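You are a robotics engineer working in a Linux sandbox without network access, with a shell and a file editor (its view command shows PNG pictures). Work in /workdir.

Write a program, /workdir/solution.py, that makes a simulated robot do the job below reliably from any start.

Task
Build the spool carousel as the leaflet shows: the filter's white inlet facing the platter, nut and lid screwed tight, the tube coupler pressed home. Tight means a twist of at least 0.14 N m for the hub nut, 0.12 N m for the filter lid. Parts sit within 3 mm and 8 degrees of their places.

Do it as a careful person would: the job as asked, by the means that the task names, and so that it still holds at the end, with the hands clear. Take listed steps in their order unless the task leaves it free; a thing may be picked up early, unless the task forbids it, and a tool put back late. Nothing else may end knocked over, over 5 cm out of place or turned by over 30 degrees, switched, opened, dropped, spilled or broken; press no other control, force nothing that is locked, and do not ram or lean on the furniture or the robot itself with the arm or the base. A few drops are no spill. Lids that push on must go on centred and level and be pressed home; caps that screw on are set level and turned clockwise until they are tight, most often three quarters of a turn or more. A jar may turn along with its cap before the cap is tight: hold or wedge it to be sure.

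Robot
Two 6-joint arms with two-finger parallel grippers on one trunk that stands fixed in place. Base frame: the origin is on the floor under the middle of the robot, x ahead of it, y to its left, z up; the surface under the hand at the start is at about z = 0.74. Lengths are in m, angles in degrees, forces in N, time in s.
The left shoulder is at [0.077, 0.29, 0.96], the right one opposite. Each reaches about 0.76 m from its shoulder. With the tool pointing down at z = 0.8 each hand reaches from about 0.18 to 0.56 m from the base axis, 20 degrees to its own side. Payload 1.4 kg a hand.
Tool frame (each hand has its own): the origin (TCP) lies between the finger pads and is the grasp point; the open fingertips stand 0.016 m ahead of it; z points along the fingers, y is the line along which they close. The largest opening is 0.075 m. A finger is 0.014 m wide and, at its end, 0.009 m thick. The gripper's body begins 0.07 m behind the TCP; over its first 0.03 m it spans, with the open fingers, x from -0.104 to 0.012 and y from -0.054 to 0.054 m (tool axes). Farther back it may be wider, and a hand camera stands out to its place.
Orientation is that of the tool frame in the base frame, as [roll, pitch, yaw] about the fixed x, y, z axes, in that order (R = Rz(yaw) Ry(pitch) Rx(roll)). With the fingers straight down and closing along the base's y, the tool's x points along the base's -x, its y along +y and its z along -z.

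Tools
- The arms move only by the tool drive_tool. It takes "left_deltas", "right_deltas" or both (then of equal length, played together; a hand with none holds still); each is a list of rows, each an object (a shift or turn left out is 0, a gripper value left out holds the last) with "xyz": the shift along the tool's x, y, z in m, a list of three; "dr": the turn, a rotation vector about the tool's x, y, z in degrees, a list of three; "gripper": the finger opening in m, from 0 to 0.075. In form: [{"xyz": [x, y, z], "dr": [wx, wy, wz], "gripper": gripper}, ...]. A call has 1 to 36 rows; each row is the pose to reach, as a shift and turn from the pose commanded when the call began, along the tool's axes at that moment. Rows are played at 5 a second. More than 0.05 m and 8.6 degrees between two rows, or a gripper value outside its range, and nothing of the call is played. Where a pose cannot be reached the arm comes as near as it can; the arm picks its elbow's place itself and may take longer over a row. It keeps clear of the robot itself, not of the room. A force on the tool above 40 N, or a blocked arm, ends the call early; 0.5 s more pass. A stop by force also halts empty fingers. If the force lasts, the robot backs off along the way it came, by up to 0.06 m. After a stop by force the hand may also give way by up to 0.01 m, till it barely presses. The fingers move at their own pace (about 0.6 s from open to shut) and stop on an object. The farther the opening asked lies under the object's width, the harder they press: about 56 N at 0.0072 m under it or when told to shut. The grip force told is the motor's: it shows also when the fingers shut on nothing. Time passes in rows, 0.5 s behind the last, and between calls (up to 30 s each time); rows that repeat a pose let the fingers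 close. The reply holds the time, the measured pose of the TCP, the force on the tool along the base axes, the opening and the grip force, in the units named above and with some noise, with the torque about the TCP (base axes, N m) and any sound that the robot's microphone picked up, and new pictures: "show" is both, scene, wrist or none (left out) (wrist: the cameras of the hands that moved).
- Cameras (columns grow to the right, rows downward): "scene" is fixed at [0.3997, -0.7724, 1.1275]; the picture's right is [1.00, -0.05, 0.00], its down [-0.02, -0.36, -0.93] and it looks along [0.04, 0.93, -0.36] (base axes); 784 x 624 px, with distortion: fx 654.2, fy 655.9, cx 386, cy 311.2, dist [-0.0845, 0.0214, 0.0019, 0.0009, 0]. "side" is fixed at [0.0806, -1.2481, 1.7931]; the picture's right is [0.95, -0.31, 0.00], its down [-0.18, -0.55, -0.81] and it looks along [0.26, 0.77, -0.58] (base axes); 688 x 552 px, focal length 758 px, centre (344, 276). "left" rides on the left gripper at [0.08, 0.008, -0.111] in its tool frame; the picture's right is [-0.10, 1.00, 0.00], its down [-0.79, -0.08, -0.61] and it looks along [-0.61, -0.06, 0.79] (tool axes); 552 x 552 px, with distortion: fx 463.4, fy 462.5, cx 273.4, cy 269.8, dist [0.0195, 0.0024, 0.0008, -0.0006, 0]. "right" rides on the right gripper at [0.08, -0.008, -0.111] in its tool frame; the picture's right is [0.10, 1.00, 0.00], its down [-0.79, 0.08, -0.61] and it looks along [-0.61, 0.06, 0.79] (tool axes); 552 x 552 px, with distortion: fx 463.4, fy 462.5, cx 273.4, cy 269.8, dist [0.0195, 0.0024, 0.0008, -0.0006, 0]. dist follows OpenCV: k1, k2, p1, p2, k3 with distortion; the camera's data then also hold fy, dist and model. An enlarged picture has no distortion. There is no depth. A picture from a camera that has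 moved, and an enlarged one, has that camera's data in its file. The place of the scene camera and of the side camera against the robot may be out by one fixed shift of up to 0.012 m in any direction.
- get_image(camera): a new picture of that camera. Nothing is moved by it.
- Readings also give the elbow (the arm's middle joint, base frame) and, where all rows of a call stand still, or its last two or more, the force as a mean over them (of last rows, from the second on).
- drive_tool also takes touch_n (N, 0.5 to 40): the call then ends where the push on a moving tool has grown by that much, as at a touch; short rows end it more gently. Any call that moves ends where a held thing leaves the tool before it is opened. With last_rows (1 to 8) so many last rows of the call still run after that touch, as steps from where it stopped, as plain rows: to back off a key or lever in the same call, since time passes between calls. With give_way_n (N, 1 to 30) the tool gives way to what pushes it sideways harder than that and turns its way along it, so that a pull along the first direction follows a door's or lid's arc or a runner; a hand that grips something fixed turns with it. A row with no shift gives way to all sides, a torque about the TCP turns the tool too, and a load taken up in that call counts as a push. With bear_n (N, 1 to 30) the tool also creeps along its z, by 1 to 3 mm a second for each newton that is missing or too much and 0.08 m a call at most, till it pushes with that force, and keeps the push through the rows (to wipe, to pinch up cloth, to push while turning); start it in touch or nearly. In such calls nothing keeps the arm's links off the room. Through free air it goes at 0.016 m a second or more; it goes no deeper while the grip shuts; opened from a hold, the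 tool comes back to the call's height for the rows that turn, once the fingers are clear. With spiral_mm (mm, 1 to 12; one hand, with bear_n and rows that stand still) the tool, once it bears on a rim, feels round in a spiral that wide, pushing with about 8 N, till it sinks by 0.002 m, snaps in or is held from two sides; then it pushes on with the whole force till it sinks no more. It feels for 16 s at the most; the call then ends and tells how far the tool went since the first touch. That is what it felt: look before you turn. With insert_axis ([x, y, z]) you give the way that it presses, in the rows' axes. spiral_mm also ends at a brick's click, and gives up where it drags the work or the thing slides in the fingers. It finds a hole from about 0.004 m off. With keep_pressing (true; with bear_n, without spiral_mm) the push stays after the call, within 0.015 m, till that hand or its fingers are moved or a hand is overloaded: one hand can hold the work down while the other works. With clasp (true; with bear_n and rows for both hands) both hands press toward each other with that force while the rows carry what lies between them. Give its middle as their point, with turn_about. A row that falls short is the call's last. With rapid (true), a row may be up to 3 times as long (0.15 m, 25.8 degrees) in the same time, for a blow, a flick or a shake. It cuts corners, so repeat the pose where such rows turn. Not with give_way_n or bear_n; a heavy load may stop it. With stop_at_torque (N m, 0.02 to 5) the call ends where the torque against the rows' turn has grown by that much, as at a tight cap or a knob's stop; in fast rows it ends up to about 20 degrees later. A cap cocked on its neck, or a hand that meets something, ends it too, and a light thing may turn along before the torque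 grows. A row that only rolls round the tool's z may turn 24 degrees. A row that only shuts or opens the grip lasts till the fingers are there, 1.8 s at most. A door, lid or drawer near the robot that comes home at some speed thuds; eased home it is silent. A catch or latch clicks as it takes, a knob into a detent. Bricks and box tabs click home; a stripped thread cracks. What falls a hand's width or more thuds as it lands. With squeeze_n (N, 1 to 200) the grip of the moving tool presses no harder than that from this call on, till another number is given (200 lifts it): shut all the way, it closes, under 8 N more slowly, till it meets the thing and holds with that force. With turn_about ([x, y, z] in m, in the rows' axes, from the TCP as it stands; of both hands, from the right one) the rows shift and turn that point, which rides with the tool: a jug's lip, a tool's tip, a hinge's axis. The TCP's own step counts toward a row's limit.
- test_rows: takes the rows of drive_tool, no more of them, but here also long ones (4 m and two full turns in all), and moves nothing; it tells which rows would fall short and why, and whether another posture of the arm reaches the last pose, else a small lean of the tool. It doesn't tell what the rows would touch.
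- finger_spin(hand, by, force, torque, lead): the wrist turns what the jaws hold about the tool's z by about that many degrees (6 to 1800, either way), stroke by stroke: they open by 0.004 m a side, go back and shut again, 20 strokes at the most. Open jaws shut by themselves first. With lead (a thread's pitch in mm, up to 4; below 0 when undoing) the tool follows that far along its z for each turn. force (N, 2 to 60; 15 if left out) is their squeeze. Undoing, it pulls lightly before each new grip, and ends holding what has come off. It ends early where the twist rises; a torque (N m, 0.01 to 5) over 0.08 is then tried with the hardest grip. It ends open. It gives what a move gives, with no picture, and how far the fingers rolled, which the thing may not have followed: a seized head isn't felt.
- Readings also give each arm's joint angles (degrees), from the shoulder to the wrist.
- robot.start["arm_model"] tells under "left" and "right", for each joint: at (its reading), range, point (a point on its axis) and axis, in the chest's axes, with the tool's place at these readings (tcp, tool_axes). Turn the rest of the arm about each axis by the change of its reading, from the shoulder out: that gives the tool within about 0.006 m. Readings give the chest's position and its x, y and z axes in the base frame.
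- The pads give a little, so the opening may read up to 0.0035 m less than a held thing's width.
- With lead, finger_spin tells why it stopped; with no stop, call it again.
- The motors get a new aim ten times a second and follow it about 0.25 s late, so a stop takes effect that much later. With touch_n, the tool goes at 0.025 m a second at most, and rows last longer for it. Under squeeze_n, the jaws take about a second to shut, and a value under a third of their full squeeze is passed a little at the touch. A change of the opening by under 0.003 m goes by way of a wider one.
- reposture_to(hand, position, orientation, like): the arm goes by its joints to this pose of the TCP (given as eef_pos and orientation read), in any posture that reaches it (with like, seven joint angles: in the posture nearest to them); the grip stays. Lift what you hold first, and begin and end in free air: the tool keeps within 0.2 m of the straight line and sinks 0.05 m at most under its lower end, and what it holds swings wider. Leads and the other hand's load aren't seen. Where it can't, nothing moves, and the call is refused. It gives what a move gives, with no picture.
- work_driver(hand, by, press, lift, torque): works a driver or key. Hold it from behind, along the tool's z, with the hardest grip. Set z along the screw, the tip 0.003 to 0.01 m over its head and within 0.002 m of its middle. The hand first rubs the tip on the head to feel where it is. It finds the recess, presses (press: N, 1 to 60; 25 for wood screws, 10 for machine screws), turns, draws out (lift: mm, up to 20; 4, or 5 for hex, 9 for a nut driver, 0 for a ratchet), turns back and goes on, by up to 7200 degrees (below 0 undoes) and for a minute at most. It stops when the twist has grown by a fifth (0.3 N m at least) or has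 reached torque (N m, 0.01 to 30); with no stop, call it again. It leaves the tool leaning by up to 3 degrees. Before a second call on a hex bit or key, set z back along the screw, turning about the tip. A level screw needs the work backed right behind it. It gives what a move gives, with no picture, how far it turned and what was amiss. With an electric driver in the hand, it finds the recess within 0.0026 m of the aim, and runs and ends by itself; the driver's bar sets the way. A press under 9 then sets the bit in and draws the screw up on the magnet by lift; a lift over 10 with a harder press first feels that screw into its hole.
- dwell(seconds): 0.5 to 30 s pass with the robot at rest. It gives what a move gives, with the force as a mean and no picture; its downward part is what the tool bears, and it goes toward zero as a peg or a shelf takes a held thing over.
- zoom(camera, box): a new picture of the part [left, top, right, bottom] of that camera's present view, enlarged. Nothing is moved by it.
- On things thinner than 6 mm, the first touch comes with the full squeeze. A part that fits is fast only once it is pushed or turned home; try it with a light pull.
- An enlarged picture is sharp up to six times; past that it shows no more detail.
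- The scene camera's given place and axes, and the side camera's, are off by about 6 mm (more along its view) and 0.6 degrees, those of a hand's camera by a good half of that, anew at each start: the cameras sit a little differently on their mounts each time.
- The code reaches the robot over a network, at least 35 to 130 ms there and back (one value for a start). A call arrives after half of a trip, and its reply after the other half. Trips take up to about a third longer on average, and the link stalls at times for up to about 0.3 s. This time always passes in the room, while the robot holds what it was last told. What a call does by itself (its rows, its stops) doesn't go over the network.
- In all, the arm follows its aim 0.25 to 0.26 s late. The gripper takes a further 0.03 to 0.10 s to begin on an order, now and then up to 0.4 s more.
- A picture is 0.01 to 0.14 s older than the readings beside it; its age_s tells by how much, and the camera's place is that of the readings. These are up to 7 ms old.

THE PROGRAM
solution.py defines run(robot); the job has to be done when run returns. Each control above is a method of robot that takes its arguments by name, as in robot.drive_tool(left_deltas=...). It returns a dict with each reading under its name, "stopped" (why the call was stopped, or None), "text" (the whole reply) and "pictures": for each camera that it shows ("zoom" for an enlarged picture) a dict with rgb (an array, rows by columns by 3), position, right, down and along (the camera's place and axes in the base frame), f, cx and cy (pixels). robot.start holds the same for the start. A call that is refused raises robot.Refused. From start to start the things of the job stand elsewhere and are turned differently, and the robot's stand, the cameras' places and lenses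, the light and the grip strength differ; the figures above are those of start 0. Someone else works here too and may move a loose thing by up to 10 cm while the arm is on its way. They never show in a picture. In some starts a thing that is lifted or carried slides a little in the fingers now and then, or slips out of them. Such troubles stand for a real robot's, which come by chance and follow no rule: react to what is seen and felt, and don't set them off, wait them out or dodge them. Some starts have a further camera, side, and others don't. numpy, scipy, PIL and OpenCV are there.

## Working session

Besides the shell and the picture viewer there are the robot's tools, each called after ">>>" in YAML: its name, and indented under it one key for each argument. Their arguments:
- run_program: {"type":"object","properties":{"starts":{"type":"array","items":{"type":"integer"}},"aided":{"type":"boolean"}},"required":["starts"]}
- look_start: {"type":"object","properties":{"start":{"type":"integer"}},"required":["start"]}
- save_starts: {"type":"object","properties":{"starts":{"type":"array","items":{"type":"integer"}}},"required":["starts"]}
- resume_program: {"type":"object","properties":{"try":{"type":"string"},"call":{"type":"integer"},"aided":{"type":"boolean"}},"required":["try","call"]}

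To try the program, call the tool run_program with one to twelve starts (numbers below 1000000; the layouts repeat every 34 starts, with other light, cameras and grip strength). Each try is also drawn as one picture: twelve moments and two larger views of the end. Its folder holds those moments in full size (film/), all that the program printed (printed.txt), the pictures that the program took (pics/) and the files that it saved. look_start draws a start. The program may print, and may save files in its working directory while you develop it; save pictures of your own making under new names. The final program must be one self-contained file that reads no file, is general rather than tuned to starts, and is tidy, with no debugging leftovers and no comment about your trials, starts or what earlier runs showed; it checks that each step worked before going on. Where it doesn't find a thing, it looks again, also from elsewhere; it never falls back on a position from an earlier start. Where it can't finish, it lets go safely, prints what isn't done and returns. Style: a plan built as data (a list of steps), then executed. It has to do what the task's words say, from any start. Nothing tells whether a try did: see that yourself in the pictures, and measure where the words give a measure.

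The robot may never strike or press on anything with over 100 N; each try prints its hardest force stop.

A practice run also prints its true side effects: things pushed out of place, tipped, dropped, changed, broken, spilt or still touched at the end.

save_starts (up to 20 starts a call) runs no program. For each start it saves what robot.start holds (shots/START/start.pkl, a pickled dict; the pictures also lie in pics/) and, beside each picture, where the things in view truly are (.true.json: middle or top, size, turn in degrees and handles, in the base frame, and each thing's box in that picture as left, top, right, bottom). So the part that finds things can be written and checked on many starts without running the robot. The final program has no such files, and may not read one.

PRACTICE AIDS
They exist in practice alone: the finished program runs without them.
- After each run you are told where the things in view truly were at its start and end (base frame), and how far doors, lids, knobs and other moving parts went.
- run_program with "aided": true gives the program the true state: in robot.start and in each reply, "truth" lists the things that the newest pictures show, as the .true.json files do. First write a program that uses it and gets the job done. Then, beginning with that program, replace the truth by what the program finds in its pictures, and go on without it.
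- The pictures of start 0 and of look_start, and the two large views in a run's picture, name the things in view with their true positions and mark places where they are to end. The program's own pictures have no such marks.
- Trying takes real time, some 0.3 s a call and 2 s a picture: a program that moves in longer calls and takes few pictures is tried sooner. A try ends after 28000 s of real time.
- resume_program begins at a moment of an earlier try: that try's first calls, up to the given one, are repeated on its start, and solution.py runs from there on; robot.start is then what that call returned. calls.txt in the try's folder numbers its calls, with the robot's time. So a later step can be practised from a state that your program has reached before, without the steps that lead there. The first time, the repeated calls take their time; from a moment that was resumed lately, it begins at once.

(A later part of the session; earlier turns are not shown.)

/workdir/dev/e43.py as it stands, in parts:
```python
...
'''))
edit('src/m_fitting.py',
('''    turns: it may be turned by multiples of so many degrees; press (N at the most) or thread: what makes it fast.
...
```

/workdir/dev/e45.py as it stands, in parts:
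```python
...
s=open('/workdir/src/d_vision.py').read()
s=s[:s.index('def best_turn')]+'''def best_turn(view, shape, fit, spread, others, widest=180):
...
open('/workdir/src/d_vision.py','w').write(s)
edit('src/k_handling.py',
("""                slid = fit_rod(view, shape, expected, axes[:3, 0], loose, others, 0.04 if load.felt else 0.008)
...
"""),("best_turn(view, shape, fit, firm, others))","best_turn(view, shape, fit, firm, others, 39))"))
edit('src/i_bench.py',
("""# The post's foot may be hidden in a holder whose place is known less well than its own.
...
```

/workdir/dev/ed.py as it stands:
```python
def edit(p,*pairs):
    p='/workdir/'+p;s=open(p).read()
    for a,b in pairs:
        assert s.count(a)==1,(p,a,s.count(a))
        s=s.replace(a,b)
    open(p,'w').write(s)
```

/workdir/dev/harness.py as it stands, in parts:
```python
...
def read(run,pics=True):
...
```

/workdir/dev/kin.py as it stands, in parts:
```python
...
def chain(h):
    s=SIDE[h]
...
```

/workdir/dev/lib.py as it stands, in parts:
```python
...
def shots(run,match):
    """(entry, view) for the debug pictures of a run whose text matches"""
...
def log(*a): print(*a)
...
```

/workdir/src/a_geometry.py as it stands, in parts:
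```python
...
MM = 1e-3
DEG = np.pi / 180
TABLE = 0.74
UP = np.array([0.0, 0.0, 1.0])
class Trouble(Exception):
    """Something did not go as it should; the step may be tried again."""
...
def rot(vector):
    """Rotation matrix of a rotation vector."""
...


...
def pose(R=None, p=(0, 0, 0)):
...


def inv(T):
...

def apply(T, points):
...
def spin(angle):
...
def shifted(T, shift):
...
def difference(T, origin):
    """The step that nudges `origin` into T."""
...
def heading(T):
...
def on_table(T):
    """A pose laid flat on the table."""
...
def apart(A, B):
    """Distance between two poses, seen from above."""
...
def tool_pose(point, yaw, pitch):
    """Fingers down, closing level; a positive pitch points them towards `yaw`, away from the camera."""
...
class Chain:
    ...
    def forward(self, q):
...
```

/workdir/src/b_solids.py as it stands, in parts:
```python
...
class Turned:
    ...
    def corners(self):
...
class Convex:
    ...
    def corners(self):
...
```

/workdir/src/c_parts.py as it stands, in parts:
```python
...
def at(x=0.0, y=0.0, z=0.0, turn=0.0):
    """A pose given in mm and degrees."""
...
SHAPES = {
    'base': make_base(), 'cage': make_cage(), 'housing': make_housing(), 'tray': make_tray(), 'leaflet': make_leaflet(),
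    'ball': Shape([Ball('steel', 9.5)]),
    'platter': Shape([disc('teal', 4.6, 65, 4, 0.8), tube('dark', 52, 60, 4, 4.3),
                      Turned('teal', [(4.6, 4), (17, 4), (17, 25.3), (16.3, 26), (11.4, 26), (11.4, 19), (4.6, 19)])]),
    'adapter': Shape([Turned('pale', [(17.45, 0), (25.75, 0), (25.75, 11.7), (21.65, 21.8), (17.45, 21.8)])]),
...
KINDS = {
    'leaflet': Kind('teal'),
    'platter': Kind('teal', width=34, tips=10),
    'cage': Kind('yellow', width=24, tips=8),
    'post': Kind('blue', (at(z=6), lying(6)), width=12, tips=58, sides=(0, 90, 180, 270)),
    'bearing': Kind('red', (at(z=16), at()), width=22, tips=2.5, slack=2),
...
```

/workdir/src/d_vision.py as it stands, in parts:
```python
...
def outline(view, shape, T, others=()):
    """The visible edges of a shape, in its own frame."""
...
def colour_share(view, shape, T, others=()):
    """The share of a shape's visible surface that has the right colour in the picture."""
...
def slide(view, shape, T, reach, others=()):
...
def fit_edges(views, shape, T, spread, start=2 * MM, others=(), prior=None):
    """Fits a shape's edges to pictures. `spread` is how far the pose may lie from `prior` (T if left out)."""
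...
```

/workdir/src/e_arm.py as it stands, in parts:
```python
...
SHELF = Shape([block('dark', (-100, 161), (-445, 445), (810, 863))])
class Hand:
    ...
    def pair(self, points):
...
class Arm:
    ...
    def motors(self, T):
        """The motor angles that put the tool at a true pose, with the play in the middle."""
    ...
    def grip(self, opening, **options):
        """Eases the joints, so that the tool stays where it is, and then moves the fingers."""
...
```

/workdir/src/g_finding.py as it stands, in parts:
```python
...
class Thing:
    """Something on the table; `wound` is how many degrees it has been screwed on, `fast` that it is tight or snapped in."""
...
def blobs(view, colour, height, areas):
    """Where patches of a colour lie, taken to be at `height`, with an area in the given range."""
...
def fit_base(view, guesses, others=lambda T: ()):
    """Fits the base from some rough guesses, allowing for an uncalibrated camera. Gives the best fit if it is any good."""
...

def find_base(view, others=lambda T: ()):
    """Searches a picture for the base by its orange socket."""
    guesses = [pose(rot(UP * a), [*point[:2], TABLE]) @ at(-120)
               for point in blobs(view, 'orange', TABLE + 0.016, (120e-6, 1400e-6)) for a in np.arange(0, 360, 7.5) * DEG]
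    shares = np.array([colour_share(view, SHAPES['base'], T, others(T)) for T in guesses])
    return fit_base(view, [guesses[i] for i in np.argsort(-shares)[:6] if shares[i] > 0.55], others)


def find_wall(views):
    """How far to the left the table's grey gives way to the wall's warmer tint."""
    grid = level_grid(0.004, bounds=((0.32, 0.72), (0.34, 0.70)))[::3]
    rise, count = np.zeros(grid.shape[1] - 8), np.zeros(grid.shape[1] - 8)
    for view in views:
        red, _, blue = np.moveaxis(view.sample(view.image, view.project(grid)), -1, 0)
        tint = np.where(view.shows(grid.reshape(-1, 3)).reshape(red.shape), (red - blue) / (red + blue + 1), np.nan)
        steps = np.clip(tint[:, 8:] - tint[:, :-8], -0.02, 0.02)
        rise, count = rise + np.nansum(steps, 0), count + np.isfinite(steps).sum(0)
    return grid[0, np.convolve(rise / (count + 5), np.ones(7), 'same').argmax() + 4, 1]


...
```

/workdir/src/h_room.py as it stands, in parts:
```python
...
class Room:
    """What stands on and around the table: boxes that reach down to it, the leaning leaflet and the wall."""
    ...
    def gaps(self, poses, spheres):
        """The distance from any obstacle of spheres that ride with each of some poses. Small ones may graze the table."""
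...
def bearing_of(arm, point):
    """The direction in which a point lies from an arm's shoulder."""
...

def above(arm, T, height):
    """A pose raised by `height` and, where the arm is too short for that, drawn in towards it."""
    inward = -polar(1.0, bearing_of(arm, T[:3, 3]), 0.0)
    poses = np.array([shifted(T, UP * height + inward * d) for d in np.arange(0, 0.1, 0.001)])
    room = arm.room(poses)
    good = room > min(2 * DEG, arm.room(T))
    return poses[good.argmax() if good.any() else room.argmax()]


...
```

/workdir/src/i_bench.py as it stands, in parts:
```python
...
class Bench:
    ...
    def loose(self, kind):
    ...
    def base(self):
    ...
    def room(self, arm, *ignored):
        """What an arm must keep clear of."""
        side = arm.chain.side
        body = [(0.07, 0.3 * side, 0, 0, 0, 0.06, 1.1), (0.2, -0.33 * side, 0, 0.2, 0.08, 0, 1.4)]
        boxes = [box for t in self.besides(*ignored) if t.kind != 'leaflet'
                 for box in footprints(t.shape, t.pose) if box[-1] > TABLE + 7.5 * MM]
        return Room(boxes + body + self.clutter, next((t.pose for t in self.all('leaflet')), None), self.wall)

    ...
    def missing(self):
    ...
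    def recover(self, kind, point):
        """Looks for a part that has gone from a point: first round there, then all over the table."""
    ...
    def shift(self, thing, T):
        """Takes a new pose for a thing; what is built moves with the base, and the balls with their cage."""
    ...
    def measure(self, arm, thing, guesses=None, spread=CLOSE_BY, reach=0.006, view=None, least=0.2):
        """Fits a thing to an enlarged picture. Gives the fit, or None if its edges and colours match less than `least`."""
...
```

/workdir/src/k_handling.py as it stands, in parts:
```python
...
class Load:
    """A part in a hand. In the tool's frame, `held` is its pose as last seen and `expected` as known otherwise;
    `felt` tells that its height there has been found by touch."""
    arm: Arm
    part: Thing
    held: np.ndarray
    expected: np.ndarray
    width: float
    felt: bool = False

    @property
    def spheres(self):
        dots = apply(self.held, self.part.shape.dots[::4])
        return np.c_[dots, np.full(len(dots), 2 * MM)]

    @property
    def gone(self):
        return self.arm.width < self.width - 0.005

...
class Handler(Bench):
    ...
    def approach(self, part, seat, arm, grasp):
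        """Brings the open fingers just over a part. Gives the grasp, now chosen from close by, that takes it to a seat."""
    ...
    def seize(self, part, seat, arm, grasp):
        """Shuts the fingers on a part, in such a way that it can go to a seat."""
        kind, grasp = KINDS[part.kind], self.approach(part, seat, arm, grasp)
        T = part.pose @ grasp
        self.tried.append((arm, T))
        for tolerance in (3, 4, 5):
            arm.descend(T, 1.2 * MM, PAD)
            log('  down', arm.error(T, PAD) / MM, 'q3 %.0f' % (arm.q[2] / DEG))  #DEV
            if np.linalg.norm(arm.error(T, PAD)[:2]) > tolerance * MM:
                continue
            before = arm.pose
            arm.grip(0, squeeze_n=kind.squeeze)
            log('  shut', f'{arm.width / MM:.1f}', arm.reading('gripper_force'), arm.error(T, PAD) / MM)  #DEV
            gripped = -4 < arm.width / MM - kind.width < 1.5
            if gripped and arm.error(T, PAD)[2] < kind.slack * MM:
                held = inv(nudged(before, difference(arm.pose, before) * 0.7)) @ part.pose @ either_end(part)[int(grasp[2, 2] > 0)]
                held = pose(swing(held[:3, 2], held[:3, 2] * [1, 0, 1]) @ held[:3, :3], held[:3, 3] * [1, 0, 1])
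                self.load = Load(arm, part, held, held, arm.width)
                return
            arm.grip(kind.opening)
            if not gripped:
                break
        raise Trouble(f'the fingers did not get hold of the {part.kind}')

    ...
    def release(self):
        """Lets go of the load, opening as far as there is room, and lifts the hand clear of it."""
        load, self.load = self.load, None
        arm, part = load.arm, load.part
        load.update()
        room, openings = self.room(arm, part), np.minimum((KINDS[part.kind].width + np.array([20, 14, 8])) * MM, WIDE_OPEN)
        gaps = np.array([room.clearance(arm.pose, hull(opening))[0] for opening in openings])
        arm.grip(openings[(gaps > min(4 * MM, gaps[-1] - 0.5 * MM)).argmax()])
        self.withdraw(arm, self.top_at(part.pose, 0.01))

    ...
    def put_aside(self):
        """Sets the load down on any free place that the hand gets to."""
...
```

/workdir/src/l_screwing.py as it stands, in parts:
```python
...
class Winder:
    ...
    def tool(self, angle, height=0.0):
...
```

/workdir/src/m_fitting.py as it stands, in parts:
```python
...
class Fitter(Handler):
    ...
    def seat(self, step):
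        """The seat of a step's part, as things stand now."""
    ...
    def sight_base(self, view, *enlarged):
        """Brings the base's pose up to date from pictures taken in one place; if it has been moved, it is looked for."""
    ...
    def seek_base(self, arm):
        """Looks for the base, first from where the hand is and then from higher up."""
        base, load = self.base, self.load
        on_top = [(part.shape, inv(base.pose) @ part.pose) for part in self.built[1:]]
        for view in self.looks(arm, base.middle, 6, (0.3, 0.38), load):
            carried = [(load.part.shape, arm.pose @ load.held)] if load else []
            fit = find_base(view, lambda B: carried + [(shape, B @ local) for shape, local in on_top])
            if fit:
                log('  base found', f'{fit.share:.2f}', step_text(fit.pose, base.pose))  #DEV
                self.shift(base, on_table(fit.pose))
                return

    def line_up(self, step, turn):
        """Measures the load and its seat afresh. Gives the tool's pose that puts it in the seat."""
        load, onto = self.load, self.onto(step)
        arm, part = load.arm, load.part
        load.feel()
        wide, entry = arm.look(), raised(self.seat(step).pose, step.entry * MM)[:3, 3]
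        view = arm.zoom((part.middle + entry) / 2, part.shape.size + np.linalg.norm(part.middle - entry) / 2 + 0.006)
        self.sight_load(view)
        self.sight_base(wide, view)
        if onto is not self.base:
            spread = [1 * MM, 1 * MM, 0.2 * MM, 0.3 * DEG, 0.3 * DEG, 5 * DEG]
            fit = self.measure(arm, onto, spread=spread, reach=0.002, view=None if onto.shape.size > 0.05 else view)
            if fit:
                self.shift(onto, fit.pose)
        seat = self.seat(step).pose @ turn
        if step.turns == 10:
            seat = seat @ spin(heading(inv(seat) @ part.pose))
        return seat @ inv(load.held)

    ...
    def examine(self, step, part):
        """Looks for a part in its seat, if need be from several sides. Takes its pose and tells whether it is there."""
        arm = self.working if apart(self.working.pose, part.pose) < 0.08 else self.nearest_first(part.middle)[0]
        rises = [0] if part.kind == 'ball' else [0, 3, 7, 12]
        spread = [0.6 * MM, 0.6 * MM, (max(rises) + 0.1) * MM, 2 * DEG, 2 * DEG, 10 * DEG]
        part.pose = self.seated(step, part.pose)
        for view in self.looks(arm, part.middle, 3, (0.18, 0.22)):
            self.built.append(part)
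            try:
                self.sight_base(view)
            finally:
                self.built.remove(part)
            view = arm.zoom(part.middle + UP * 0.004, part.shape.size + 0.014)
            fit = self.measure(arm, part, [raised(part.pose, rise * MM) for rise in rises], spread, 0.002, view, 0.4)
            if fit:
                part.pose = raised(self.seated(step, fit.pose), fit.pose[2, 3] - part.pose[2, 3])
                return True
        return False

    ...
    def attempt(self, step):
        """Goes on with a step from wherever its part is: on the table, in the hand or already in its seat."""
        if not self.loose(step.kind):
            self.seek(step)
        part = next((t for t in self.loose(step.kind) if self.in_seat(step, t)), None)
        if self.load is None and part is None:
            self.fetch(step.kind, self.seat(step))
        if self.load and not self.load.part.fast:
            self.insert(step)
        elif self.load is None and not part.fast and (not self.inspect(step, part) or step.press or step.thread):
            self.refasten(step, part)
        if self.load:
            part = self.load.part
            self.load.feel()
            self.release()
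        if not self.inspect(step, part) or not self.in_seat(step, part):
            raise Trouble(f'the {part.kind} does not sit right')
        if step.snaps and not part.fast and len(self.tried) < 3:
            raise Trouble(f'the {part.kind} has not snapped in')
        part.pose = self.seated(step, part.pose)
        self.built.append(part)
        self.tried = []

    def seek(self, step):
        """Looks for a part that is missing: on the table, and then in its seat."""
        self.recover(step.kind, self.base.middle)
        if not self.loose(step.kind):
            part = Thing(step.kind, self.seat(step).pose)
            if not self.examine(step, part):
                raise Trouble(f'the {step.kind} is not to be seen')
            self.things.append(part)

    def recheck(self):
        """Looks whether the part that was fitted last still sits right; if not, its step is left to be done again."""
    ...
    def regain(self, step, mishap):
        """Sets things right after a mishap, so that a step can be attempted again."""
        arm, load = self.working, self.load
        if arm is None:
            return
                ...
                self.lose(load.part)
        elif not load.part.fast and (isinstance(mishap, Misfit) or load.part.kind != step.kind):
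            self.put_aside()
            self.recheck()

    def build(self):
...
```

```bash
cd /workdir; cat src/d_vision.py
```

```text
# ---------------------------------------------------------------------------------------------
# Pictures
# ---------------------------------------------------------------------------------------------

GREY = 170
HUES = {'red': (350, 372), 'orange': (12, 33), 'yellow': (33, 62), 'green': (85, 145),
        'teal': (150, 190), 'blue': (198, 238), 'pink': (315, 350)}


def hidden(points, eye, models):
    """Which points are hidden from an eye by any of some (shape, pose) pairs."""
    hit = np.zeros(len(points), bool)
    for shape, T in models:
        if not hit.all():
            hit[~hit] = shape.blocks((points[~hit] - T[:3, 3]) @ T[:3, :3], (eye - T[:3, 3]) @ T[:3, :3])
    return hit


class View:
    """A picture, its lens, the camera's pose, and the (shape, pose) pairs that hide things in it."""

    def __init__(self, picture, place=None, blockers=(), white=(1, 1, 1)):
        self.rgb, self.blockers = np.asarray(picture['rgb']), list(blockers)
        self.focus = np.array([picture['f'], picture.get('fy', picture['f'])], float)
        self.centre = np.array([picture['cx'], picture['cy']], float)
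        self.matrix = np.r_[np.c_[np.diag(self.focus), self.centre], [UP]]
        self.lens = np.array(picture.get('dist', np.zeros(5)), float)
        u, _, v = np.linalg.svd(np.array([picture['right'], picture['down'], picture['along']]).T)
        self.told = pose(u @ v, picture['position'])
        self.place = self.told if place is None else place
        self.image = 22 * np.sqrt(cv2.GaussianBlur((self.rgb / np.array(white)).astype(np.float32), (0, 0), 0.6))
        self.size = np.array(self.rgb.shape[1::-1])
        self.enlarged, self.masks, self.fields = not self.lens.any(), {}, {}
        self.allowed = np.ones(self.rgb.shape[:2], np.float32)

    @property
    def balanced(self):
        return np.square(self.image / 22)

    @property
    def eye(self):
        return self.place[:3, 3]

    def project(self, points):
        local = (points - self.eye) @ self.place[:3, :3]
        x, y = (local[..., k] / np.maximum(local[..., 2], 1e-3) for k in (0, 1))
        k1, k2, p1, p2, k3 = self.lens
        r2 = np.minimum(x * x + y * y, 2.0)
        gain = 1 + r2 * (k1 + r2 * (k2 + r2 * k3))
        bent = [x * gain + 2 * p1 * x * y + p2 * (r2 + 2 * x * x), y * gain + p1 * (r2 + 2 * y * y) + 2 * p2 * x * y]
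        return np.stack(bent, -1) * self.focus + self.centre

    def ray(self, pixel):
        x, y = cv2.undistortPoints(np.array([[pixel]], float), self.matrix, self.lens)[0, 0]
        return self.place[:3, :3] @ [x, y, 1]

    def on_level(self, pixel, height):
        ray = self.ray(pixel)
        return self.eye + ray * (height - self.eye[2]) / min(ray[2], -1e-3)

    def pixel_size(self, point):
        return max((point - self.eye) @ self.place[:3, 2], 0.01) / self.focus[0]

    def shows(self, points, others=(), border=3):
        """Which points lie in the picture and are not hidden."""
        pixels = self.project(points)
        seen = ((pixels > border) & (pixels < self.size - 1 - border)).all(1)
        seen[seen] = ~hidden(points[seen], self.eye, self.blockers + list(others))
        return seen

    def mask(self, colour):
        """The pixels of a colour; 'dark' and 'pale' are the greys below and above the table's."""
        if not self.masks:
            hue, saturation, value = cv2.split(cv2.cvtColor(self.balanced, cv2.COLOR_RGB2HSV))
            grey = (saturation < 0.36) | (value < 30)
            level = max(np.percentile(value[grey], 75), 0.7 * GREY) if grey.any() else GREY
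            coloured = (saturation > 0.3) & (value > 30)
            self.masks = {name: ((hue - low) % 360 < high - low) & coloured for name, (low, high) in HUES.items()}
            self.masks.update(dark=(grey & (value < 0.62 * level)), pale=grey & (value > 0.4 * level), steel=grey,
                              table=grey & (value > 0.62 * level), vivid=(saturation > 0.5) & (value > 70), black=value < 45)
        return self.masks[colour]

    def confine(self, shape):
        """From now on only those edges count that lie beside one of a shape's colours, or in deep shadow."""
        own, black, vivid = (cv2.dilate(np.any([self.mask(c) for c in colours], 0).astype(np.float32), np.ones((7, 7)))
                             for colours in ([solid.colour for solid in shape.solids], ['black'], ['vivid']))
        self.allowed, self.fields = np.maximum(own, black - vivid), {}

    def share(self, colour, points, others=()):
        """The share of those points that the picture shows which have some colour."""
        u, v = self.project(points[self.shows(points, others)]).round().astype(int).T
        return self.mask(colour)[v, u].sum() / (len(u) + 1)

    def sample(self, image, pixels):
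        pixels = pixels.astype(np.float32)
        return cv2.remap(image, pixels[..., 0], pixels[..., 1], cv2.INTER_LINEAR, borderMode=cv2.BORDER_REPLICATE)

    def slopes(self, shrink):
        """The direction of the edge at each pixel of the shrunken picture, as a vector with twice its angle."""
        if shrink not in self.fields:
            blur, faint = (0.6, 8) if self.enlarged else (0.8, 25)
            small, allowed = (cv2.resize(image, None, fx=1 / shrink, fy=1 / shrink, interpolation=cv2.INTER_AREA)
                              for image in (self.image, self.allowed))
            dx, dy = (cv2.Sobel(cv2.GaussianBlur(small, (0, 0), blur), -1, *d) / 8 for d in ((1, 0), (0, 1)))
            turned = np.stack([(dx * dx - dy * dy).mean(2), (2 * dx * dy).mean(2)])
            self.fields[shrink] = np.pad(allowed * turned / (np.hypot(*turned) + faint), ((0, 0), (40, 42), (40, 42)))
        return self.fields[shrink]

    def steps(self, pixels, normals, reach):
        """Offsets and strengths of the three sharpest steps along each normal."""
        along = np.arange(-reach - 1, reach + 1.01, 0.5)
        line = pixels[:, None] + normals[:, None] * along[:, None]
        aside = normals[:, None, ::-1] * [1.5, -1.5]
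        profile = sum(self.sample(self.image, line + k * aside) for k in (-1, 0, 1)) / 3
        slope = np.linalg.norm(profile[:, 2:] - profile[:, :-2], axis=2) / 3 ** 0.5
        before, here, after = slope[:, :-2], slope[:, 1:-1], slope[:, 2:]
        peaks = np.where((here > before) & (here >= after), here, 0) * self.sample(self.allowed, line[:, 2:-2])
        offsets = along[2:-2] + 0.25 * (before - after) / np.minimum(before - 2 * here + after, -1e-6)
        best = np.argsort(-peaks, 1)[:, :3]
        return np.take_along_axis(offsets, best, 1), np.take_along_axis(peaks, best, 1)


def outline(view, shape, T, others=()):
    """The visible edges of a shape, in its own frame."""
    points, tangents, weights = shape.edges(apply(inv(T), view.eye))
    seen = view.shows(apply(T, points), others)
    return points[seen], tangents[seen], weights[seen]


def edge_pixels(view, T, points, tangents):
    pixels = view.project(apply(T, points))
    return pixels, unit(view.project(apply(T, points + 1e-4 * tangents)) - pixels)[:, ::-1] * [1, -1]


def colour_share(view, shape, T, others=()):
    """The share of a shape's visible surface that has the right colour in the picture."""
    dots, colours = shape.skin(apply(inv(T), view.eye))
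    dots = apply(T, dots)
    seen = view.shows(dots, others)
    (u, v), colours = view.project(dots[seen]).round().astype(int).T, colours[seen]
    return sum(view.mask(c)[v, u][colours == c].sum() for c in set(colours)) / (len(u) + 1)


def slides(view, shape, T, reach, others=(), count=1):
    """Slides a shape level by up to `reach`. Gives the (pose, score) of the places where its edges fit best."""
    points, tangents, weights = outline(view, shape, T, others)
    if len(points) < 12:
        return [(T, 0.0)]
    middle = apply(T, shape.middle)
    size = view.pixel_size(middle)
    cell = max(reach / 25, 0.3 * MM) if view.enlarged else max(reach / 14, 0.5 * MM)
    shrink = int(max(1, round(min(cell, shape.radius / 8) / size)))
    span = int(np.clip(reach / size / shrink, 2, 40))
    slopes = view.slopes(shrink)
    every = 1 + len(points) // 200
    pixels, normals = edge_pixels(view, T, points[::every], tangents[::every])
    cells = ((pixels + 0.5) / shrink).astype(int) + 40 - span
    windows = np.lib.stride_tricks.sliding_window_view(slopes, (2 * span + 1,) * 2, (1, 2))[:, cells[:, 1], cells[:, 0]]
    doubled = np.stack([normals[:, 0] ** 2 - normals[:, 1] ** 2, 2 * normals.prod(1)]) * weights[::every]
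    scores = np.einsum('cn,cnij->ij', doubled, windows) / (weights[::every].sum() + 6)
    peaks, found = np.argwhere(scores == cv2.dilate(scores, np.ones((3, 3), np.uint8))), []
    for row, column in peaks[np.argsort(-scores[tuple(peaks.T)])[:count]]:
        ray = view.ray(view.project(middle) + (np.array([column, row]) - span) * shrink)
        level = ray[2] < -0.3 * np.linalg.norm(ray)
        depth = (middle[2] - view.eye[2]) / ray[2] if level else size * view.focus[0]
        found.append((shifted(T, view.eye + ray * depth - middle), scores[row, column]))
    return found


def slide(view, shape, T, reach, others=()):
    return slides(view, shape, T, reach, others)[0]


@dataclass
class Fit:
    """A pose found in pictures, with the information behind it and the share of its edges that were found."""
    pose: np.ndarray
    info: np.ndarray
    share: float
    seen: float


def fit_edges(views, shape, T, spread, start=2 * MM, others=(), prior=None):
    """Fits a shape's edges to pictures. `spread` is how far the pose may lie from `prior` (T if left out)."""
    prior = T if prior is None else prior
    stiffness = np.diag(1.0 / np.square(spread)) if np.ndim(spread) == 1 else np.linalg.inv(spread)
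    for turn, scale in enumerate((1, 0.7, 0.5, 0.35, 0.2, 0.1, 0.05, 0, 0)):
        if turn % 3 == 0:
            outlines = [outline(view, shape, T, others) for view in views]
        info, pull, found, seen = np.zeros((6, 6)), np.zeros(6), 0.0, 0.0
        for view, (points, tangents, weights) in zip(views, outlines):
            if len(points) < 6:
                continue
            size = view.pixel_size(apply(T, shape.middle))
            width = max(start * scale / size, 0.9, 0.2 * MM / size)
            pixels, normals = edge_pixels(view, T, points, tangents)
            offsets, strengths = view.steps(pixels, normals, np.ceil(2 * width))
            merit = np.where(strengths > 2, np.minimum(strengths, 15), 0) * np.exp(-0.5 * (offsets / width) ** 2)
            best = np.arange(len(points)), merit.argmax(1)
            miss, trust = offsets[best], np.clip((strengths[best] - 2) / 5, 0, 1)
            world = apply(T, points)
            local = apply(inv(view.place), world)
            across = np.c_[normals, -(normals * local[:, :2]).sum(1) / local[:, 2]] * view.focus[0] / local[:, 2:]
            across = across @ view.place[:3, :3].T
            J = np.c_[across, np.cross(world - T[:3, 3], across)]
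            weight = weights * trust / (1 + (miss / (0.45 * width)) ** 2) ** 2 * min(1, 50 / weights.sum())
            weight = weight / (0.35 * width) ** 2
            info += J.T @ (J * weight[:, None])
            pull += J.T @ (weight * miss)
            found += (weights * trust * (abs(miss) < 0.8 * width)).sum()
            seen += weights.sum()
        T = nudged(T, np.linalg.solve(info + stiffness, pull + stiffness @ difference(prior, T)))
    return Fit(T, info, found / (seen + 1e-9), seen)


def best_fit(view, shape, tried, spread, others=(), prior=None):
    """Fits a shape from the most promising of some (pose, score) pairs, and then from the best at other places."""
    fits, starts = [], []
    for T, _ in sorted(tried, key=lambda pair: -pair[1]):
        if len(starts) < 3 or min(np.linalg.norm(T[:3, 3] - start[:3, 3]) for start in starts) > 2 * MM:
            starts.append(T)
            fits.append(fit_edges([view], shape, T, spread, 1.5 * MM, others, prior))
        if fits[-1].share > 0.88 or len(fits) == 9:
            break
    return max(fits, key=lambda fit: fit.share)


def best_turn(view, shape, fit, spread, others, widest=180):
    """Improves on the fit of a nearly round shape by turning it either way; only a few of its edges tell which is right."""
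    tried = [slide(view, shape, fit.pose @ spin(turn * DEG), 0, others) for turn in range(-widest, widest, 3)]
    turned = best_fit(view, shape, tried, spread, others)
    return turned if turned.share > fit.share + 0.03 + 0.02 * min(abs(heading(inv(fit.pose) @ turned.pose)), 1.5) else fit


def fit_rod(view, shape, T, shifts, spread, others, pull=0.008):
    """Fits a long shape that may be shifted from T in several ways. Its sides match almost anywhere, so the fit
    must also have its colour end at its foot; and it loses `pull` for each mm that it strays."""
    def merit(fit):
        points, tangents, _ = outline(view, shape, fit.pose, others)
        foot = points[(abs(tangents[:, 2]) < 0.1) & (points[:, 2] < shape.corners[:, 2].min() + 2 * MM)]
        within, beyond = (view.share(shape.solids[0].colour, apply(fit.pose, foot + UP * d * MM)) for d in (1.5, -1.5))
        step = difference(fit.pose, T)
        return fit.share + (within - beyond) / 4 - pull * np.linalg.norm(step[:3]) / MM - 0.02 * np.linalg.norm(step[3:5]) / DEG

    guesses = [slide(view, shape, shifted(T, shift), 0.0015, others)[0] for shift in shifts]
    return max((fit_edges([view], shape, guess, spread, 1.3 * MM, others, T) for guess in guesses), key=merit)
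```

```bash
cd /workdir; export OMP_NUM_THREADS=1; cat > dev/e46.py <<'E'
from ed import edit
edit('src/g_finding.py',
('''def find_base(view, others=lambda T: ()):
    """Searches a picture for the base by its orange socket."""
    guesses = [pose(rot(UP * a), [*point[:2], TABLE]) @ at(-120)
               for point in blobs(view, 'orange', TABLE + 0.016, (120e-6, 1400e-6)) for a in np.arange(0, 360, 7.5) * DEG]
    shares = np.array([colour_share(view, SHAPES['base'], T, others(T)) for T in guesses])
    return fit_base(view, [guesses[i] for i in np.argsort(-shares)[:6] if shares[i] > 0.55], others)
''','''def find_base(view, others=lambda T: (), was=None):
    """Searches a picture for the base by its orange socket and, if it has been pushed from a pose, only round there."""
    shape = SHAPES['base']
    guesses = [pose(rot(UP * a), [*point[:2], TABLE]) @ at(-120)
               for point in blobs(view, 'orange', TABLE + 0.016, (120e-6, 1400e-6)) for a in np.arange(0, 360, 7.5) * DEG]
    if was is not None:
        guesses += [shifted(was, [x, y, 0]) for x, y in product(np.linspace(-0.1, 0.1, 9), repeat=2)]
        guesses = [T for T in guesses if apart(T, was) < 0.125 and abs(heading(inv(was) @ T)) < 45 * DEG]
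    shares = np.array([colour_share(view, shape, T, others(T)) for T in guesses])
    guesses = [guesses[i] for i in np.argsort(-shares)[:30] if shares[i] > 0.55]
    if was is not None:
        guesses = [T for T, _ in sorted((slide(view, shape, T, 0.018, others(T)) for T in guesses), key=lambda pair: -pair[1])]
    return fit_base(view, guesses[:6], others)
'''))
edit('src/h_room.py',
('''def above(arm, T, height):''','''def reckoned_shelf(arm):
    """Boxes for the berth that the robot gives its own shelf; it goes by where the motors say that the hand is."""
    (_, _, _), (front, _, top), boxes = *np.sort(SHELF.corners, 0)[[0, -1]], []
    for y in np.arange(-0.3, 0.45, 0.1) * arm.chain.side:
        T = tool_pose([0.25, y, 0.82], bearing_of(arm, np.array([0.25, y, 0])), 15 * DEG)
        with suppress(Trouble):
            dx, _, dz = (T - arm.chain.forward(arm.motors(T)))[:3] @ [0, 0, -0.08, 1] + 8 * MM
            boxes.append((0, y, 0, front + dx, 0.05, 0, top + dz))
    return boxes


def above(arm, T, height):'''))
edit('src/h_room.py',("    (_, _, _), (front, _, top), boxes = *np.sort(SHELF.corners, 0)[[0, -1]], []\n","    (front, _, top), boxes = SHELF.corners.max(0), []\n"))
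edit('src/i_bench.py',
("Room(boxes + body + self.clutter, next(","Room(boxes + body + reckoned_shelf(arm) + self.clutter, next("))
edit('src/k_handling.py',
('''    `felt` tells that its height there has been found by touch."""''','''    `felt` tells that its height there has been found by touch, and `mishaps` how many it has been through."""'''),
('''    felt: bool = False
''','''    felt: bool = False
    mishaps: int = 0
'''),
('''        kind, grasp = KINDS[part.kind], self.approach(part, seat, arm, grasp)
        T = part.pose @ grasp
        self.tried.append((arm, T))
''','''        try:
            kind, grasp = KINDS[part.kind], self.approach(part, seat, arm, grasp)
        finally:
            T = part.pose @ grasp
            self.tried.append((arm, T))
'''),
('''        """Lets go of the load, opening as far as there is room, and lifts the hand clear of it."""''',
 '''        """Lets go of the load, opening as far as there is room and not so far as to jam, and lifts the hand clear of it."""'''),
('''        arm.grip(openings[(gaps > min(4 * MM, gaps[-1] - 0.5 * MM)).argmax()])
''','''        opening = openings[(gaps > min(4 * MM, gaps[-1] - 0.5 * MM)).argmax()]
        arm.grip(opening)
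        if arm.width < opening - 1.5 * MM:
            log('  JAMMED', opening, arm.width)  #DEV
            arm.grip((arm.width + load.width) / 2)
'''))
edit('src/m_fitting.py',
('''[(shape, B @ local) for shape, local in on_top])
            if fit:
''','''[(shape, B @ local) for shape, local in on_top], on_table(base.pose))
            if fit and fit.share > 0.62:
'''),
('''    def line_up(self, step, turn):
        """Measures the load and its seat afresh. Gives the tool's pose that puts it in the seat."""
        load, onto = self.load, self.onto(step)
''','''    def sight_built(self, part, view=None):
        """Brings up to date the pose of a part on the base, which may have turned, from an enlarged picture."""
        fit = self.measure(self.working, part, spread=[1 * MM, 1 * MM, 0.2 * MM, 0.3 * DEG, 0.3 * DEG, 5 * DEG], reach=0.002, view=view)
        if fit:
            self.shift(part, fit.pose)

    def line_up(self, step, turn):
        """Measures the load and its seat afresh. Gives the tool's pose that puts it in the seat."""
        load, onto = self.load, self.onto(step)
'''),
('''            spread = [1 * MM, 1 * MM, 0.2 * MM, 0.3 * DEG, 0.3 * DEG, 5 * DEG]
            fit = self.measure(arm, onto, spread=spread, reach=0.002, view=None if onto.shape.size > 0.05 else view)
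            if fit:
                self.shift(onto, fit.pose)
''','''            self.sight_built(onto, None if onto.shape.size > 0.05 else view)
'''),
('''                self.sight_base(view)
            finally:''','''                self.sight_base(view)
                if part.kind == 'ball':
                    self.sight_built(self.onto(step))
            finally:'''),
('''        if not self.loose(step.kind):
            self.seek(step)
        part = next(''','''        if self.load is None and step.kind in self.missing():
            self.seek(step)
        part = next('''),
('''        """Looks for a part that is missing: on the table, and then in its seat."""
        self.recover(step.kind, self.base.middle)
        if not self.loose(step.kind):
            part = Thing(step.kind, self.seat(step).pose)
            if not self.examine(step, part):
                raise Trouble(f'the {step.kind} is not to be seen')
            self.things.append(part)
''','''        """Looks for a part that is missing: on the table, unless another of its kind is at hand, and then in its seat."""
        if not self.loose(step.kind):
            self.recover(step.kind, self.base.middle)
        part = Thing(step.kind, self.seat(step).pose)
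        if step.kind in self.missing() and self.examine(step, part):
            self.things.append(part)
        if not self.loose(step.kind):
            raise Trouble(f'the {step.kind} is not to be seen')
'''),
('''        elif not load.part.fast and (isinstance(mishap, Misfit) or load.part.kind != step.kind):
            self.put_aside()
            self.recheck()
''','''        elif not load.part.fast:
            load.mishaps += 1
            if load.mishaps > 2 or isinstance(mishap, Misfit) or load.part.kind != step.kind:
                self.put_aside()
                self.recheck()
'''))
E
PYTHONPATH=dev python3 dev/e46.py; cd dev; cat > an41.py <<'E'
# openings reached vs asked
from lib import *
D=[]
for run in sorted(glob.glob('/workdir/runs/029_start*'))[:8]:
    n=-1
    for nm,kw,r in read(run.split('/')[-1],False):
        if not isinstance(r,dict): continue
        n+=1
        if nm=='drive_tool':
            h='left' if 'left_deltas' in kw else 'right';g=[x['gripper'] for x in kw[h+'_deltas'] if 'gripper' in x]
            if g and g[0]>0 and len(kw[h+'_deltas'])<=2:
                D.append((r[h+'_grip_width']-g[0])/MM)
                if abs(D[-1])>1: print(run[-7:],n,g,r[h+'_grip_width'])
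print(len(D),np.percentile(D,[0,1,5,50,95,100]))
E
python3 an41.py; cat > an42.py <<'E'
# find_base round a displaced pose
from lib import *
rng=np.random.default_rng(0)
run=sys.argv[1];k=0
for e,v in shots(run,'^base'):
    k+=1
    sh=float(e['text'].split()[1])
    if not(sh<0.3 or (sh>.6 and k%int(sys.argv[2])==0)): continue
    B=on_table(e['T']);a=rng.uniform(0,7);d=rng.uniform(.04,.1)
    was=B if sh<.3 else shifted(B,[d*np.cos(a),d*np.sin(a),0])@spin(rng.normal()*5*DEG)
    on=[(s,inv(B)@T) for s,T in e['others'] if T[2,3]>TABLE+.003 and T[2,3]<.9 and apart(T,B)<.13]
    held=[(s,T) for s,T in e['others'] if np.linalg.norm(apply(T,s.middle)-v.tool[:3,3])<.03]
    on=[(s,L) for s,L in on if not any(s is h and np.allclose(B@L,T) for h,T in held)]
    t=time.time();f=find_base(v,lambda T:held+[(s,T@L) for s,L in on],was)
    print(e['n'],sh,len(on),len(held),f and (round(f.share,2),round(f.seen),difference(f.pose,B)/np.repeat([MM,DEG],3)),'%.1fs'%(time.time()-t))
E
python3 an42.py 029_start24 4 | head -5; python3 an42.py 029_start25 5
```

```text
start23 127 [0.03] 0.0337
start23 151 [0.03] 0.0312
start23 245 [0.033] 0.035
start24 86 [0.044] 0.0409
start25 62 [0.03] 0.0311
start25 82 [0.03] 0.0311
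start25 120 [0.03] 0.0313
start25 223 [0.033] 0.0356
start26 122 [0.03] 0.0311
start26 143 [0.03] 0.0311
start26 182 [0.045] 0.0469
start26 224 [0.033] 0.0343
start26 379 [0.0414] 0.0424
start26 518 [0.046] 0.0473
start27 450 [0.03] 0.0341
start27 530 [0.03] 0.031
start27 769 [0.03] 0.031
start27 848 [0.03] 0.0315
start27 927 [0.03] 0.0311
start27 1006 [0.03] 0.0314
start28 121 [0.03] 0.0341
start28 191 [0.045] 0.0491
start28 280 [0.0385] 0.0397
start29 108 [0.03] 0.0311
start29 127 [0.03] 0.0311
start29 207 [0.045] 0.046
start29 223 [0.045] 0.0498
318 [-3.1 -0.6 -0.5  0.1  1.1  4.8]
51 0.07 0 1 None 0.2s
76 0.28 0 1 None 0.4s
83 0.95 0 1 (np.float64(0.95), 206, array([ 0.01,  0.  , -0.85,  0.02,  0.15,  0.02])) 0.5s
93 0.76 1 0 None 0.2s
74 0.83 1 1 None 0.2s
108 0.86 3 1 (np.float64(0.86), 134, array([ 0.02, -0.  ,  0.08,  0.05, -0.22,  0.01])) 0.4s
135 0.91 5 0 None 0.3s
171 0.95 6 1 None 0.9s
207 0.85 8 1 None 0.2s
237 0.85 10 0 None 0.4s
269 0.97 11 1 None 0.2s
446 0.88 13 1 (np.float64(0.92), 146, array([-0.04, -0.  ,  0.09,  0.14, -0.05,  0.03])) 0.4s
475 0.78 15 0 (np.float64(0.81), 161, array([-0.31,  0.02,  0.36,  0.26, -0.23,  0.19])) 0.8s
576 0.84 16 1 (np.float64(0.83), 158, array([ 0.07, -0.04, -0.59, -0.09, -0.07, -0.02])) 1.0s
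```

```bash
cd /workdir/dev; export OMP_NUM_THREADS=1; cat > an43.py <<'E'
from lib import *
rng=np.random.default_rng(0)
run=sys.argv[1];k=0;shape=SHAPES['base']
for e,v in shots(run,'^base'):
    if e['n'] not in map(int,sys.argv[2].split(',')): continue
    B=on_table(e['T'])
    if e['n']==51: B=shifted(B,[-.041,-.06,0])
    held=[(s,T) for s,T in e['others'] if np.linalg.norm(apply(T,s.middle)-v.tool[:3,3])<.03]
    on=[(s,inv(B)@T) for s,T in e['others'] if T[2,3]>TABLE+.003 and T[2,3]<.9 and apart(T,B)<.13 and not any(T is H for _,H in held)]
    ot=lambda T:held+[(s,T@L) for s,L in on]
    G=[shifted(B,[x+.005,y-.007,0]) for x,y in product(np.linspace(-.1,.1,9),repeat=2)]
    sh=np.array([colour_share(v,shape,T,ot(T)) for T in G]);print(e['n'],'share at truth',colour_share(v,shape,B,ot(B)));print(sh.reshape(9,9))
    S=[slide(v,shape,T,.018,ot(T)) for T in G];print(np.array([s for _,s in S]).reshape(9,9))
    f=fit_edges([v],shape,S[40][0],[.02]*3+[3*DEG]*3,3*MM,ot(B));print(f.share,f.seen,difference(f.pose,B)/MM)
E
python3 an43.py 029_start24 51; python3 an43.py 029_start25 74,171
```

```text
51 share at truth 0.125
[[0.   0.   0.   0.   0.   0.   0.   0.02 0.04]
 [0.09 0.04 0.03 0.   0.06 0.03 0.04 0.09 0.09]
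 [0.13 0.07 0.09 0.05 0.03 0.09 0.08 0.07 0.21]
 [0.03 0.06 0.06 0.05 0.05 0.09 0.05 0.11 0.24]
 [0.02 0.14 0.07 0.1  0.11 0.17 0.13 0.13 0.2 ]
 [0.17 0.05 0.02 0.07 0.11 0.21 0.14 0.18 0.14]
 [0.14 0.15 0.02 0.07 0.11 0.28 0.26 0.13 0.07]
 [0.14 0.05 0.03 0.   0.09 0.14 0.13 0.18 0.06]
 [0.   0.   0.   0.07 0.05 0.12 0.15 0.14 0.07]]
[[0.21 0.11 0.09 0.09 0.11 0.14 0.13 0.09 0.19]
 [0.28 0.12 0.11 0.08 0.06 0.1  0.1  0.14 0.17]
 [0.22 0.16 0.11 0.08 0.18 0.17 0.14 0.08 0.21]
 [0.16 0.18 0.11 0.18 0.51 0.38 0.17 0.15 0.16]
 [0.16 0.14 0.08 0.3  0.64 0.59 0.28 0.15 0.15]
 [0.16 0.12 0.08 0.18 0.29 0.25 0.21 0.21 0.21]
 [0.12 0.13 0.14 0.12 0.1  0.1  0.11 0.12 0.19]
 [0.25 0.3  0.34 0.24 0.25 0.12 0.13 0.16 0.14]
 [0.39 0.34 0.46 0.39 0.3  0.2  0.22 0.25 0.16]]
0.6695987796959681 340.80000000000007 [-0.2   1.1  -0.13  1.98  1.01 -3.53]
74 share at truth 0.3392857142857143
[[0.   0.   0.   0.   0.   0.09 0.   0.   0.  ]
 [0.   0.06 0.   0.03 0.03 0.12 0.1  0.12 0.1 ]
 [0.04 0.09 0.06 0.02 0.12 0.12 0.14 0.23 0.37]
 [0.   0.05 0.02 0.05 0.07 0.14 0.09 0.24 0.28]
 [0.   0.04 0.06 0.13 0.34 0.23 0.27 0.28 0.52]
 [0.03 0.08 0.08 0.18 0.24 0.29 0.24 0.45 0.35]
 [0.08 0.24 0.13 0.24 0.27 0.25 0.43 0.34 0.32]
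 [0.   0.09 0.14 0.33 0.35 0.38 0.29 0.27 0.24]
 [0.08 0.13 0.13 0.39 0.32 0.47 0.45 0.28 0.31]]
[[0.2  0.15 0.24 0.12 0.25 0.34 0.32 0.36 0.37]
 [0.23 0.28 0.27 0.2  0.31 0.44 0.45 0.31 0.49]
 [0.16 0.2  0.23 0.16 0.3  0.28 0.28 0.21 0.38]
 [0.22 0.19 0.12 0.17 0.45 0.49 0.29 0.38 0.31]
 [0.17 0.18 0.11 0.3  0.54 0.35 0.32 0.24 0.3 ]
 [0.14 0.21 0.13 0.17 0.14 0.18 0.23 0.24 0.34]
 [0.18 0.19 0.09 0.12 0.16 0.11 0.23 0.23 0.31]
 [0.3  0.3  0.07 0.07 0.21 0.18 0.23 0.27 0.47]
 [0.14 0.21 0.07 0.16 0.22 0.25 0.25 0.16 0.54]]
0.6642388476766099 225.0 [-0.4  -0.15  1.13 11.33  3.5   3.62]
171 share at truth 0.7258064516129032
[[0.   0.   0.02 0.08 0.08 0.13 0.26 0.33 0.3 ]
 [0.   0.1  0.1  0.11 0.17 0.24 0.3  0.28 0.39]
 [0.06 0.05 0.33 0.26 0.33 0.28 0.29 0.36 0.51]
 [0.07 0.21 0.18 0.34 0.32 0.36 0.41 0.4  0.35]
 [0.21 0.33 0.27 0.43 0.56 0.44 0.35 0.42 0.33]
 [0.44 0.61 0.41 0.48 0.31 0.42 0.43 0.45 0.32]
 [0.64 0.82 0.5  0.55 0.42 0.41 0.57 0.39 0.31]
 [0.28 0.35 0.39 0.58 0.35 0.36 0.31 0.33 0.32]
 [0.42 0.41 0.48 0.48 0.31 0.44 0.32 0.17 0.4 ]]
[[0.14 0.16 0.22 0.3  0.36 0.19 0.2  0.15 0.12]
 [0.09 0.14 0.11 0.19 0.18 0.22 0.22 0.24 0.33]
 [0.11 0.2  0.17 0.22 0.18 0.26 0.18 0.31 0.39]
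 [0.16 0.18 0.24 0.19 0.4  0.28 0.32 0.36 0.34]
 [0.24 0.25 0.24 0.28 0.44 0.35 0.29 0.36 0.32]
 [0.19 0.22 0.16 0.15 0.25 0.29 0.37 0.22 0.26]
 [0.18 0.23 0.23 0.14 0.22 0.26 0.25 0.25 0.33]
 [0.17 0.12 0.19 0.19 0.21 0.17 0.26 0.23 0.3 ]
 [0.19 0.26 0.38 0.36 0.27 0.22 0.32 0.37 0.33]]
0.9512987012909797 123.2 [ 0.   -0.01  0.4  -1.41 -1.59  0.  ]
```

```bash
cd /workdir; export OMP_NUM_THREADS=1; cat > dev/e47.py <<'E'
from ed import edit
s=open('/workdir/src/g_finding.py').read()
a=s.index('def find_base(');b=s.index('def find_wall(')
s=s[:a]+'''def find_base(view):
    """Searches a picture for the base by its orange socket."""
    guesses = [pose(rot(UP * a), [*point[:2], TABLE]) @ at(-120)
               for point in blobs(view, 'orange', TABLE + 0.016, (120e-6, 1400e-6)) for a in np.arange(0, 360, 7.5) * DEG]
    shares = np.array([colour_share(view, SHAPES['base'], T) for T in guesses])
    return fit_base(view, [guesses[i] for i in np.argsort(-shares)[:6] if shares[i] > 0.55])


def find_pushed_base(view, was, others):
    """Searches a picture for the base round a pose that it has been pushed from."""
    shape, span = SHAPES['base'], np.linspace(-0.1, 0.1, 7)
    guesses = [shifted(was, [x, y, 0]) @ spin(turn * DEG) for x, y, turn in product(span, span, range(-24, 25, 8)) if np.hypot(x, y) < 0.125]
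    tried = sorted((slide(view, shape, T, 0.02, others(T)) for T in guesses), key=lambda pair: -pair[1])
    fits = [fit_edges([view], shape, T, [0.01, 0.01, MM, 0.3 * DEG, 0.3 * DEG, 8 * DEG], 5 * MM, others(T)) for T, _ in tried[:20]]
    return max(fits, key=lambda fit: (fit.share - 0.5) * fit.seen)


'''+s[b:]
open('/workdir/src/g_finding.py','w').write(s)
E
PYTHONPATH=dev python3 dev/e47.py; cd dev; cat > an42.py <<'E'
# find_pushed_base round a displaced pose
from lib import *
rng=np.random.default_rng(0)
run=sys.argv[1];k=0
for e,v in shots(run,'^base'):
    k+=1
    sh=float(e['text'].split()[1])
    if not(sh<0.2 or (sh>.6 and k%int(sys.argv[2])==0)): continue
    B=on_table(e['T']);a=rng.uniform(0,7);d=rng.uniform(.04,.1)
    held=[(s,T) for s,T in e['others'] if np.linalg.norm(apply(T,s.middle)-v.tool[:3,3])<.03]
    on=[(s,inv(B)@T) for s,T in e['others'] if T[2,3]>TABLE+.003 and T[2,3]<.9 and apart(T,B)<.13 and not any(T is H for _,H in held)]
    out=[]
    for dd,turn in((d,rng.normal()*8),(.19,60)):
        was=B if sh<.2 and dd==d else shifted(B,[dd*np.cos(a),dd*np.sin(a),0])@spin(turn*DEG)
        t=time.time();f=find_pushed_base(v,was,lambda T:held+[(s,T@L) for s,L in on])
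        out.append('%.2f %3.0f off %3.0f %4.0f %.1fs'%(f.share,f.seen,apart(f.pose,B)/MM,heading(inv(B)@f.pose)/DEG,time.time()-t))
    print(e['n'],sh,len(on),len(held),' | '.join(out))
E
python3 an42.py 029_start24 4 | head -3 & python3 an42.py 029_start25 4; wait;  python3 an42.py 029_start26 5
```

```text
51 0.07 0 1 0.67 341 off  72   -0 2.6s | 0.55 228 off  72   51 2.2s
83 0.95 0 1 0.95 206 off   0    0 2.3s | 0.72  19 off 224   91 1.9s
93 0.76 1 0 0.96  24 off 145    0 2.4s | 0.33  18 off 202   74 2.0s
69 0.86 1 1 0.48  27 off  80   -1 3.0s | 0.25  25 off 218   76 2.1s
93 0.88 2 1 0.83  14 off 160    0 2.5s | 0.73  26 off 162   90 2.3s
116 0.87 4 0 0.71  14 off 117    9 2.3s | 0.61  21 off 133   78 1.4s
146 0.88 5 1 0.60 259 off   2    1 2.2s | 0.51  18 off 116   64 1.4s
171 0.95 6 1 1.00  11 off 157    0 2.5s | 0.73  22 off 146   90 1.8s
193 0.81 8 0 0.43  25 off 212    0 2.5s | 0.28  16 off 140   53 2.4s
230 0.86 9 1 0.85 219 off   0    0 4.0s | 0.35  20 off 156   89 2.6s
251 0.82 10 1 0.55  20 off 149    0 2.9s | 0.77  24 off 200   90 1.9s
412 0.86 12 0 0.83 170 off   0    0 3.0s | 0.50  18 off 225   90 2.3s
446 0.88 13 1 0.47  54 off 155   -0 2.1s | 0.30  20 off 177   81 1.5s
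471 0.92 14 1 0.88 164 off   0    0 2.7s | 0.21   5 off 284   83 3.0s
558 0.72 16 0 0.50 172 off   3    2 2.9s | 0.28  36 off 286   85 2.3s
73 0.89 1 1 0.46  18 off  85  -10 1.8s | 0.00   6 off 241   84 1.3s
110 0.81 3 1 0.86  20 off 215  -10 2.0s | 0.70  22 off 276   80 1.6s
137 0.87 5 0 0.84  96 off   0   -0 2.4s | 0.69  13 off 206   80 1.5s
174 0.82 6 1 0.60  23 off 145   -0 2.6s | 0.58  12 off 269   80 1.9s
209 1.0 8 1 1.00  70 off   0   -0 2.6s | 0.64  20 off 276   80 1.7s
242 0.92 10 0 0.95  61 off   0    0 1.8s | 0.36  21 off 137   88 1.5s
281 0.78 11 1 0.76 174 off   0    0 2.9s | 0.52  16 off 157   45 1.9s
512 0.84 15 0 0.70  75 off   1    0 2.6s | 0.00   0 off 290   68 2.3s
620 0.71 16 1 0.70  77 off   4    0 2.5s | 0.76  21 off 156   90 1.5s
```

```bash
cd /workdir; export OMP_NUM_THREADS=1; cat > dev/e47.py <<'E'
from ed import edit
edit('src/g_finding.py',('''    tried = sorted((slide(view, shape, T, 0.02, others(T)) for T in guesses), key=lambda pair: -pair[1])
''','''    tried = [slide(view, shape, T, 0.02, others(T)) for T in guesses]
    tried.sort(key=lambda pair: (0.2 - pair[1]) * min(outline(view, shape, pair[0], others(pair[0]))[2].sum(), 120))
'''),("for x, y, turn in product(span, span, range(-24, 25, 8)) if","for x, y, turn in product(span, span, range(-20, 21, 5)) if"))
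E
PYTHONPATH=dev python3 dev/e47.py; cd dev; python3 an42.py 029_start25 4 > ../tmp/o1 & python3 an42.py 029_start26 5; wait; cat ../tmp/o1
```

```text
73 0.89 1 1 0.26  76 off  44   23 6.6s | 0.37  19 off 120   47 3.8s
110 0.81 3 1 0.28  78 off 146   -0 6.5s | 0.31 102 off 204   61 5.3s
137 0.87 5 0 0.84  96 off   0   -0 6.0s | 0.16  25 off 122   49 3.0s
174 0.82 6 1 0.74 121 off   0   -0 4.6s | 0.22  51 off  91   65 3.2s
209 1.0 8 1 0.58  64 off   4   -0 4.9s | 0.43  65 off 183   41 5.0s
242 0.92 10 0 0.95  61 off   0    0 4.7s | 0.24  25 off 126   72 3.8s
281 0.78 11 1 0.76 174 off   0    0 7.3s | 0.23  10 off 212   42 5.8s
512 0.84 15 0 0.78 124 off   0    0 6.8s | 0.14  36 off 228   71 6.7s
620 0.71 16 1 0.79 101 off   3   -0 6.1s | 0.42  17 off 163   88 3.7s
69 0.86 1 1 0.42 300 off   0    2 9.3s | 0.18 109 off 217   85 7.5s
93 0.88 2 1 0.33  82 off  43  -17 5.1s | 0.34  17 off 192   69 4.5s
116 0.87 4 0 0.95 122 off   0    0 4.9s | 0.37  16 off 118   43 2.6s
146 0.88 5 1 0.60 259 off   2    1 4.1s | 0.44  18 off 114   67 2.4s
171 0.95 6 1 0.91 128 off   0   -0 6.0s | 0.39  27 off 127   69 3.6s
193 0.81 8 0 0.42 192 off   7    0 5.8s | 0.37  18 off 131   54 4.8s
230 0.86 9 1 0.85 219 off   0    0 5.9s | 0.17  66 off  71   41 4.4s
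251 0.82 10 1 0.77 201 off   1   -0 6.2s | 0.29  26 off 209   84 4.8s
412 0.86 12 0 0.83 164 off   0   -0 7.1s | 0.21  25 off 139   82 3.9s
446 0.88 13 1 0.46 142 off   3   -0 4.0s | 0.00   0 off  92   75 2.3s
471 0.92 14 1 0.87 173 off   0    0 5.2s | 0.35  46 off 224   43 6.6s
558 0.72 16 0 0.50 172 off   3    2 6.9s | 0.07  28 off 281   63 6.7s
```

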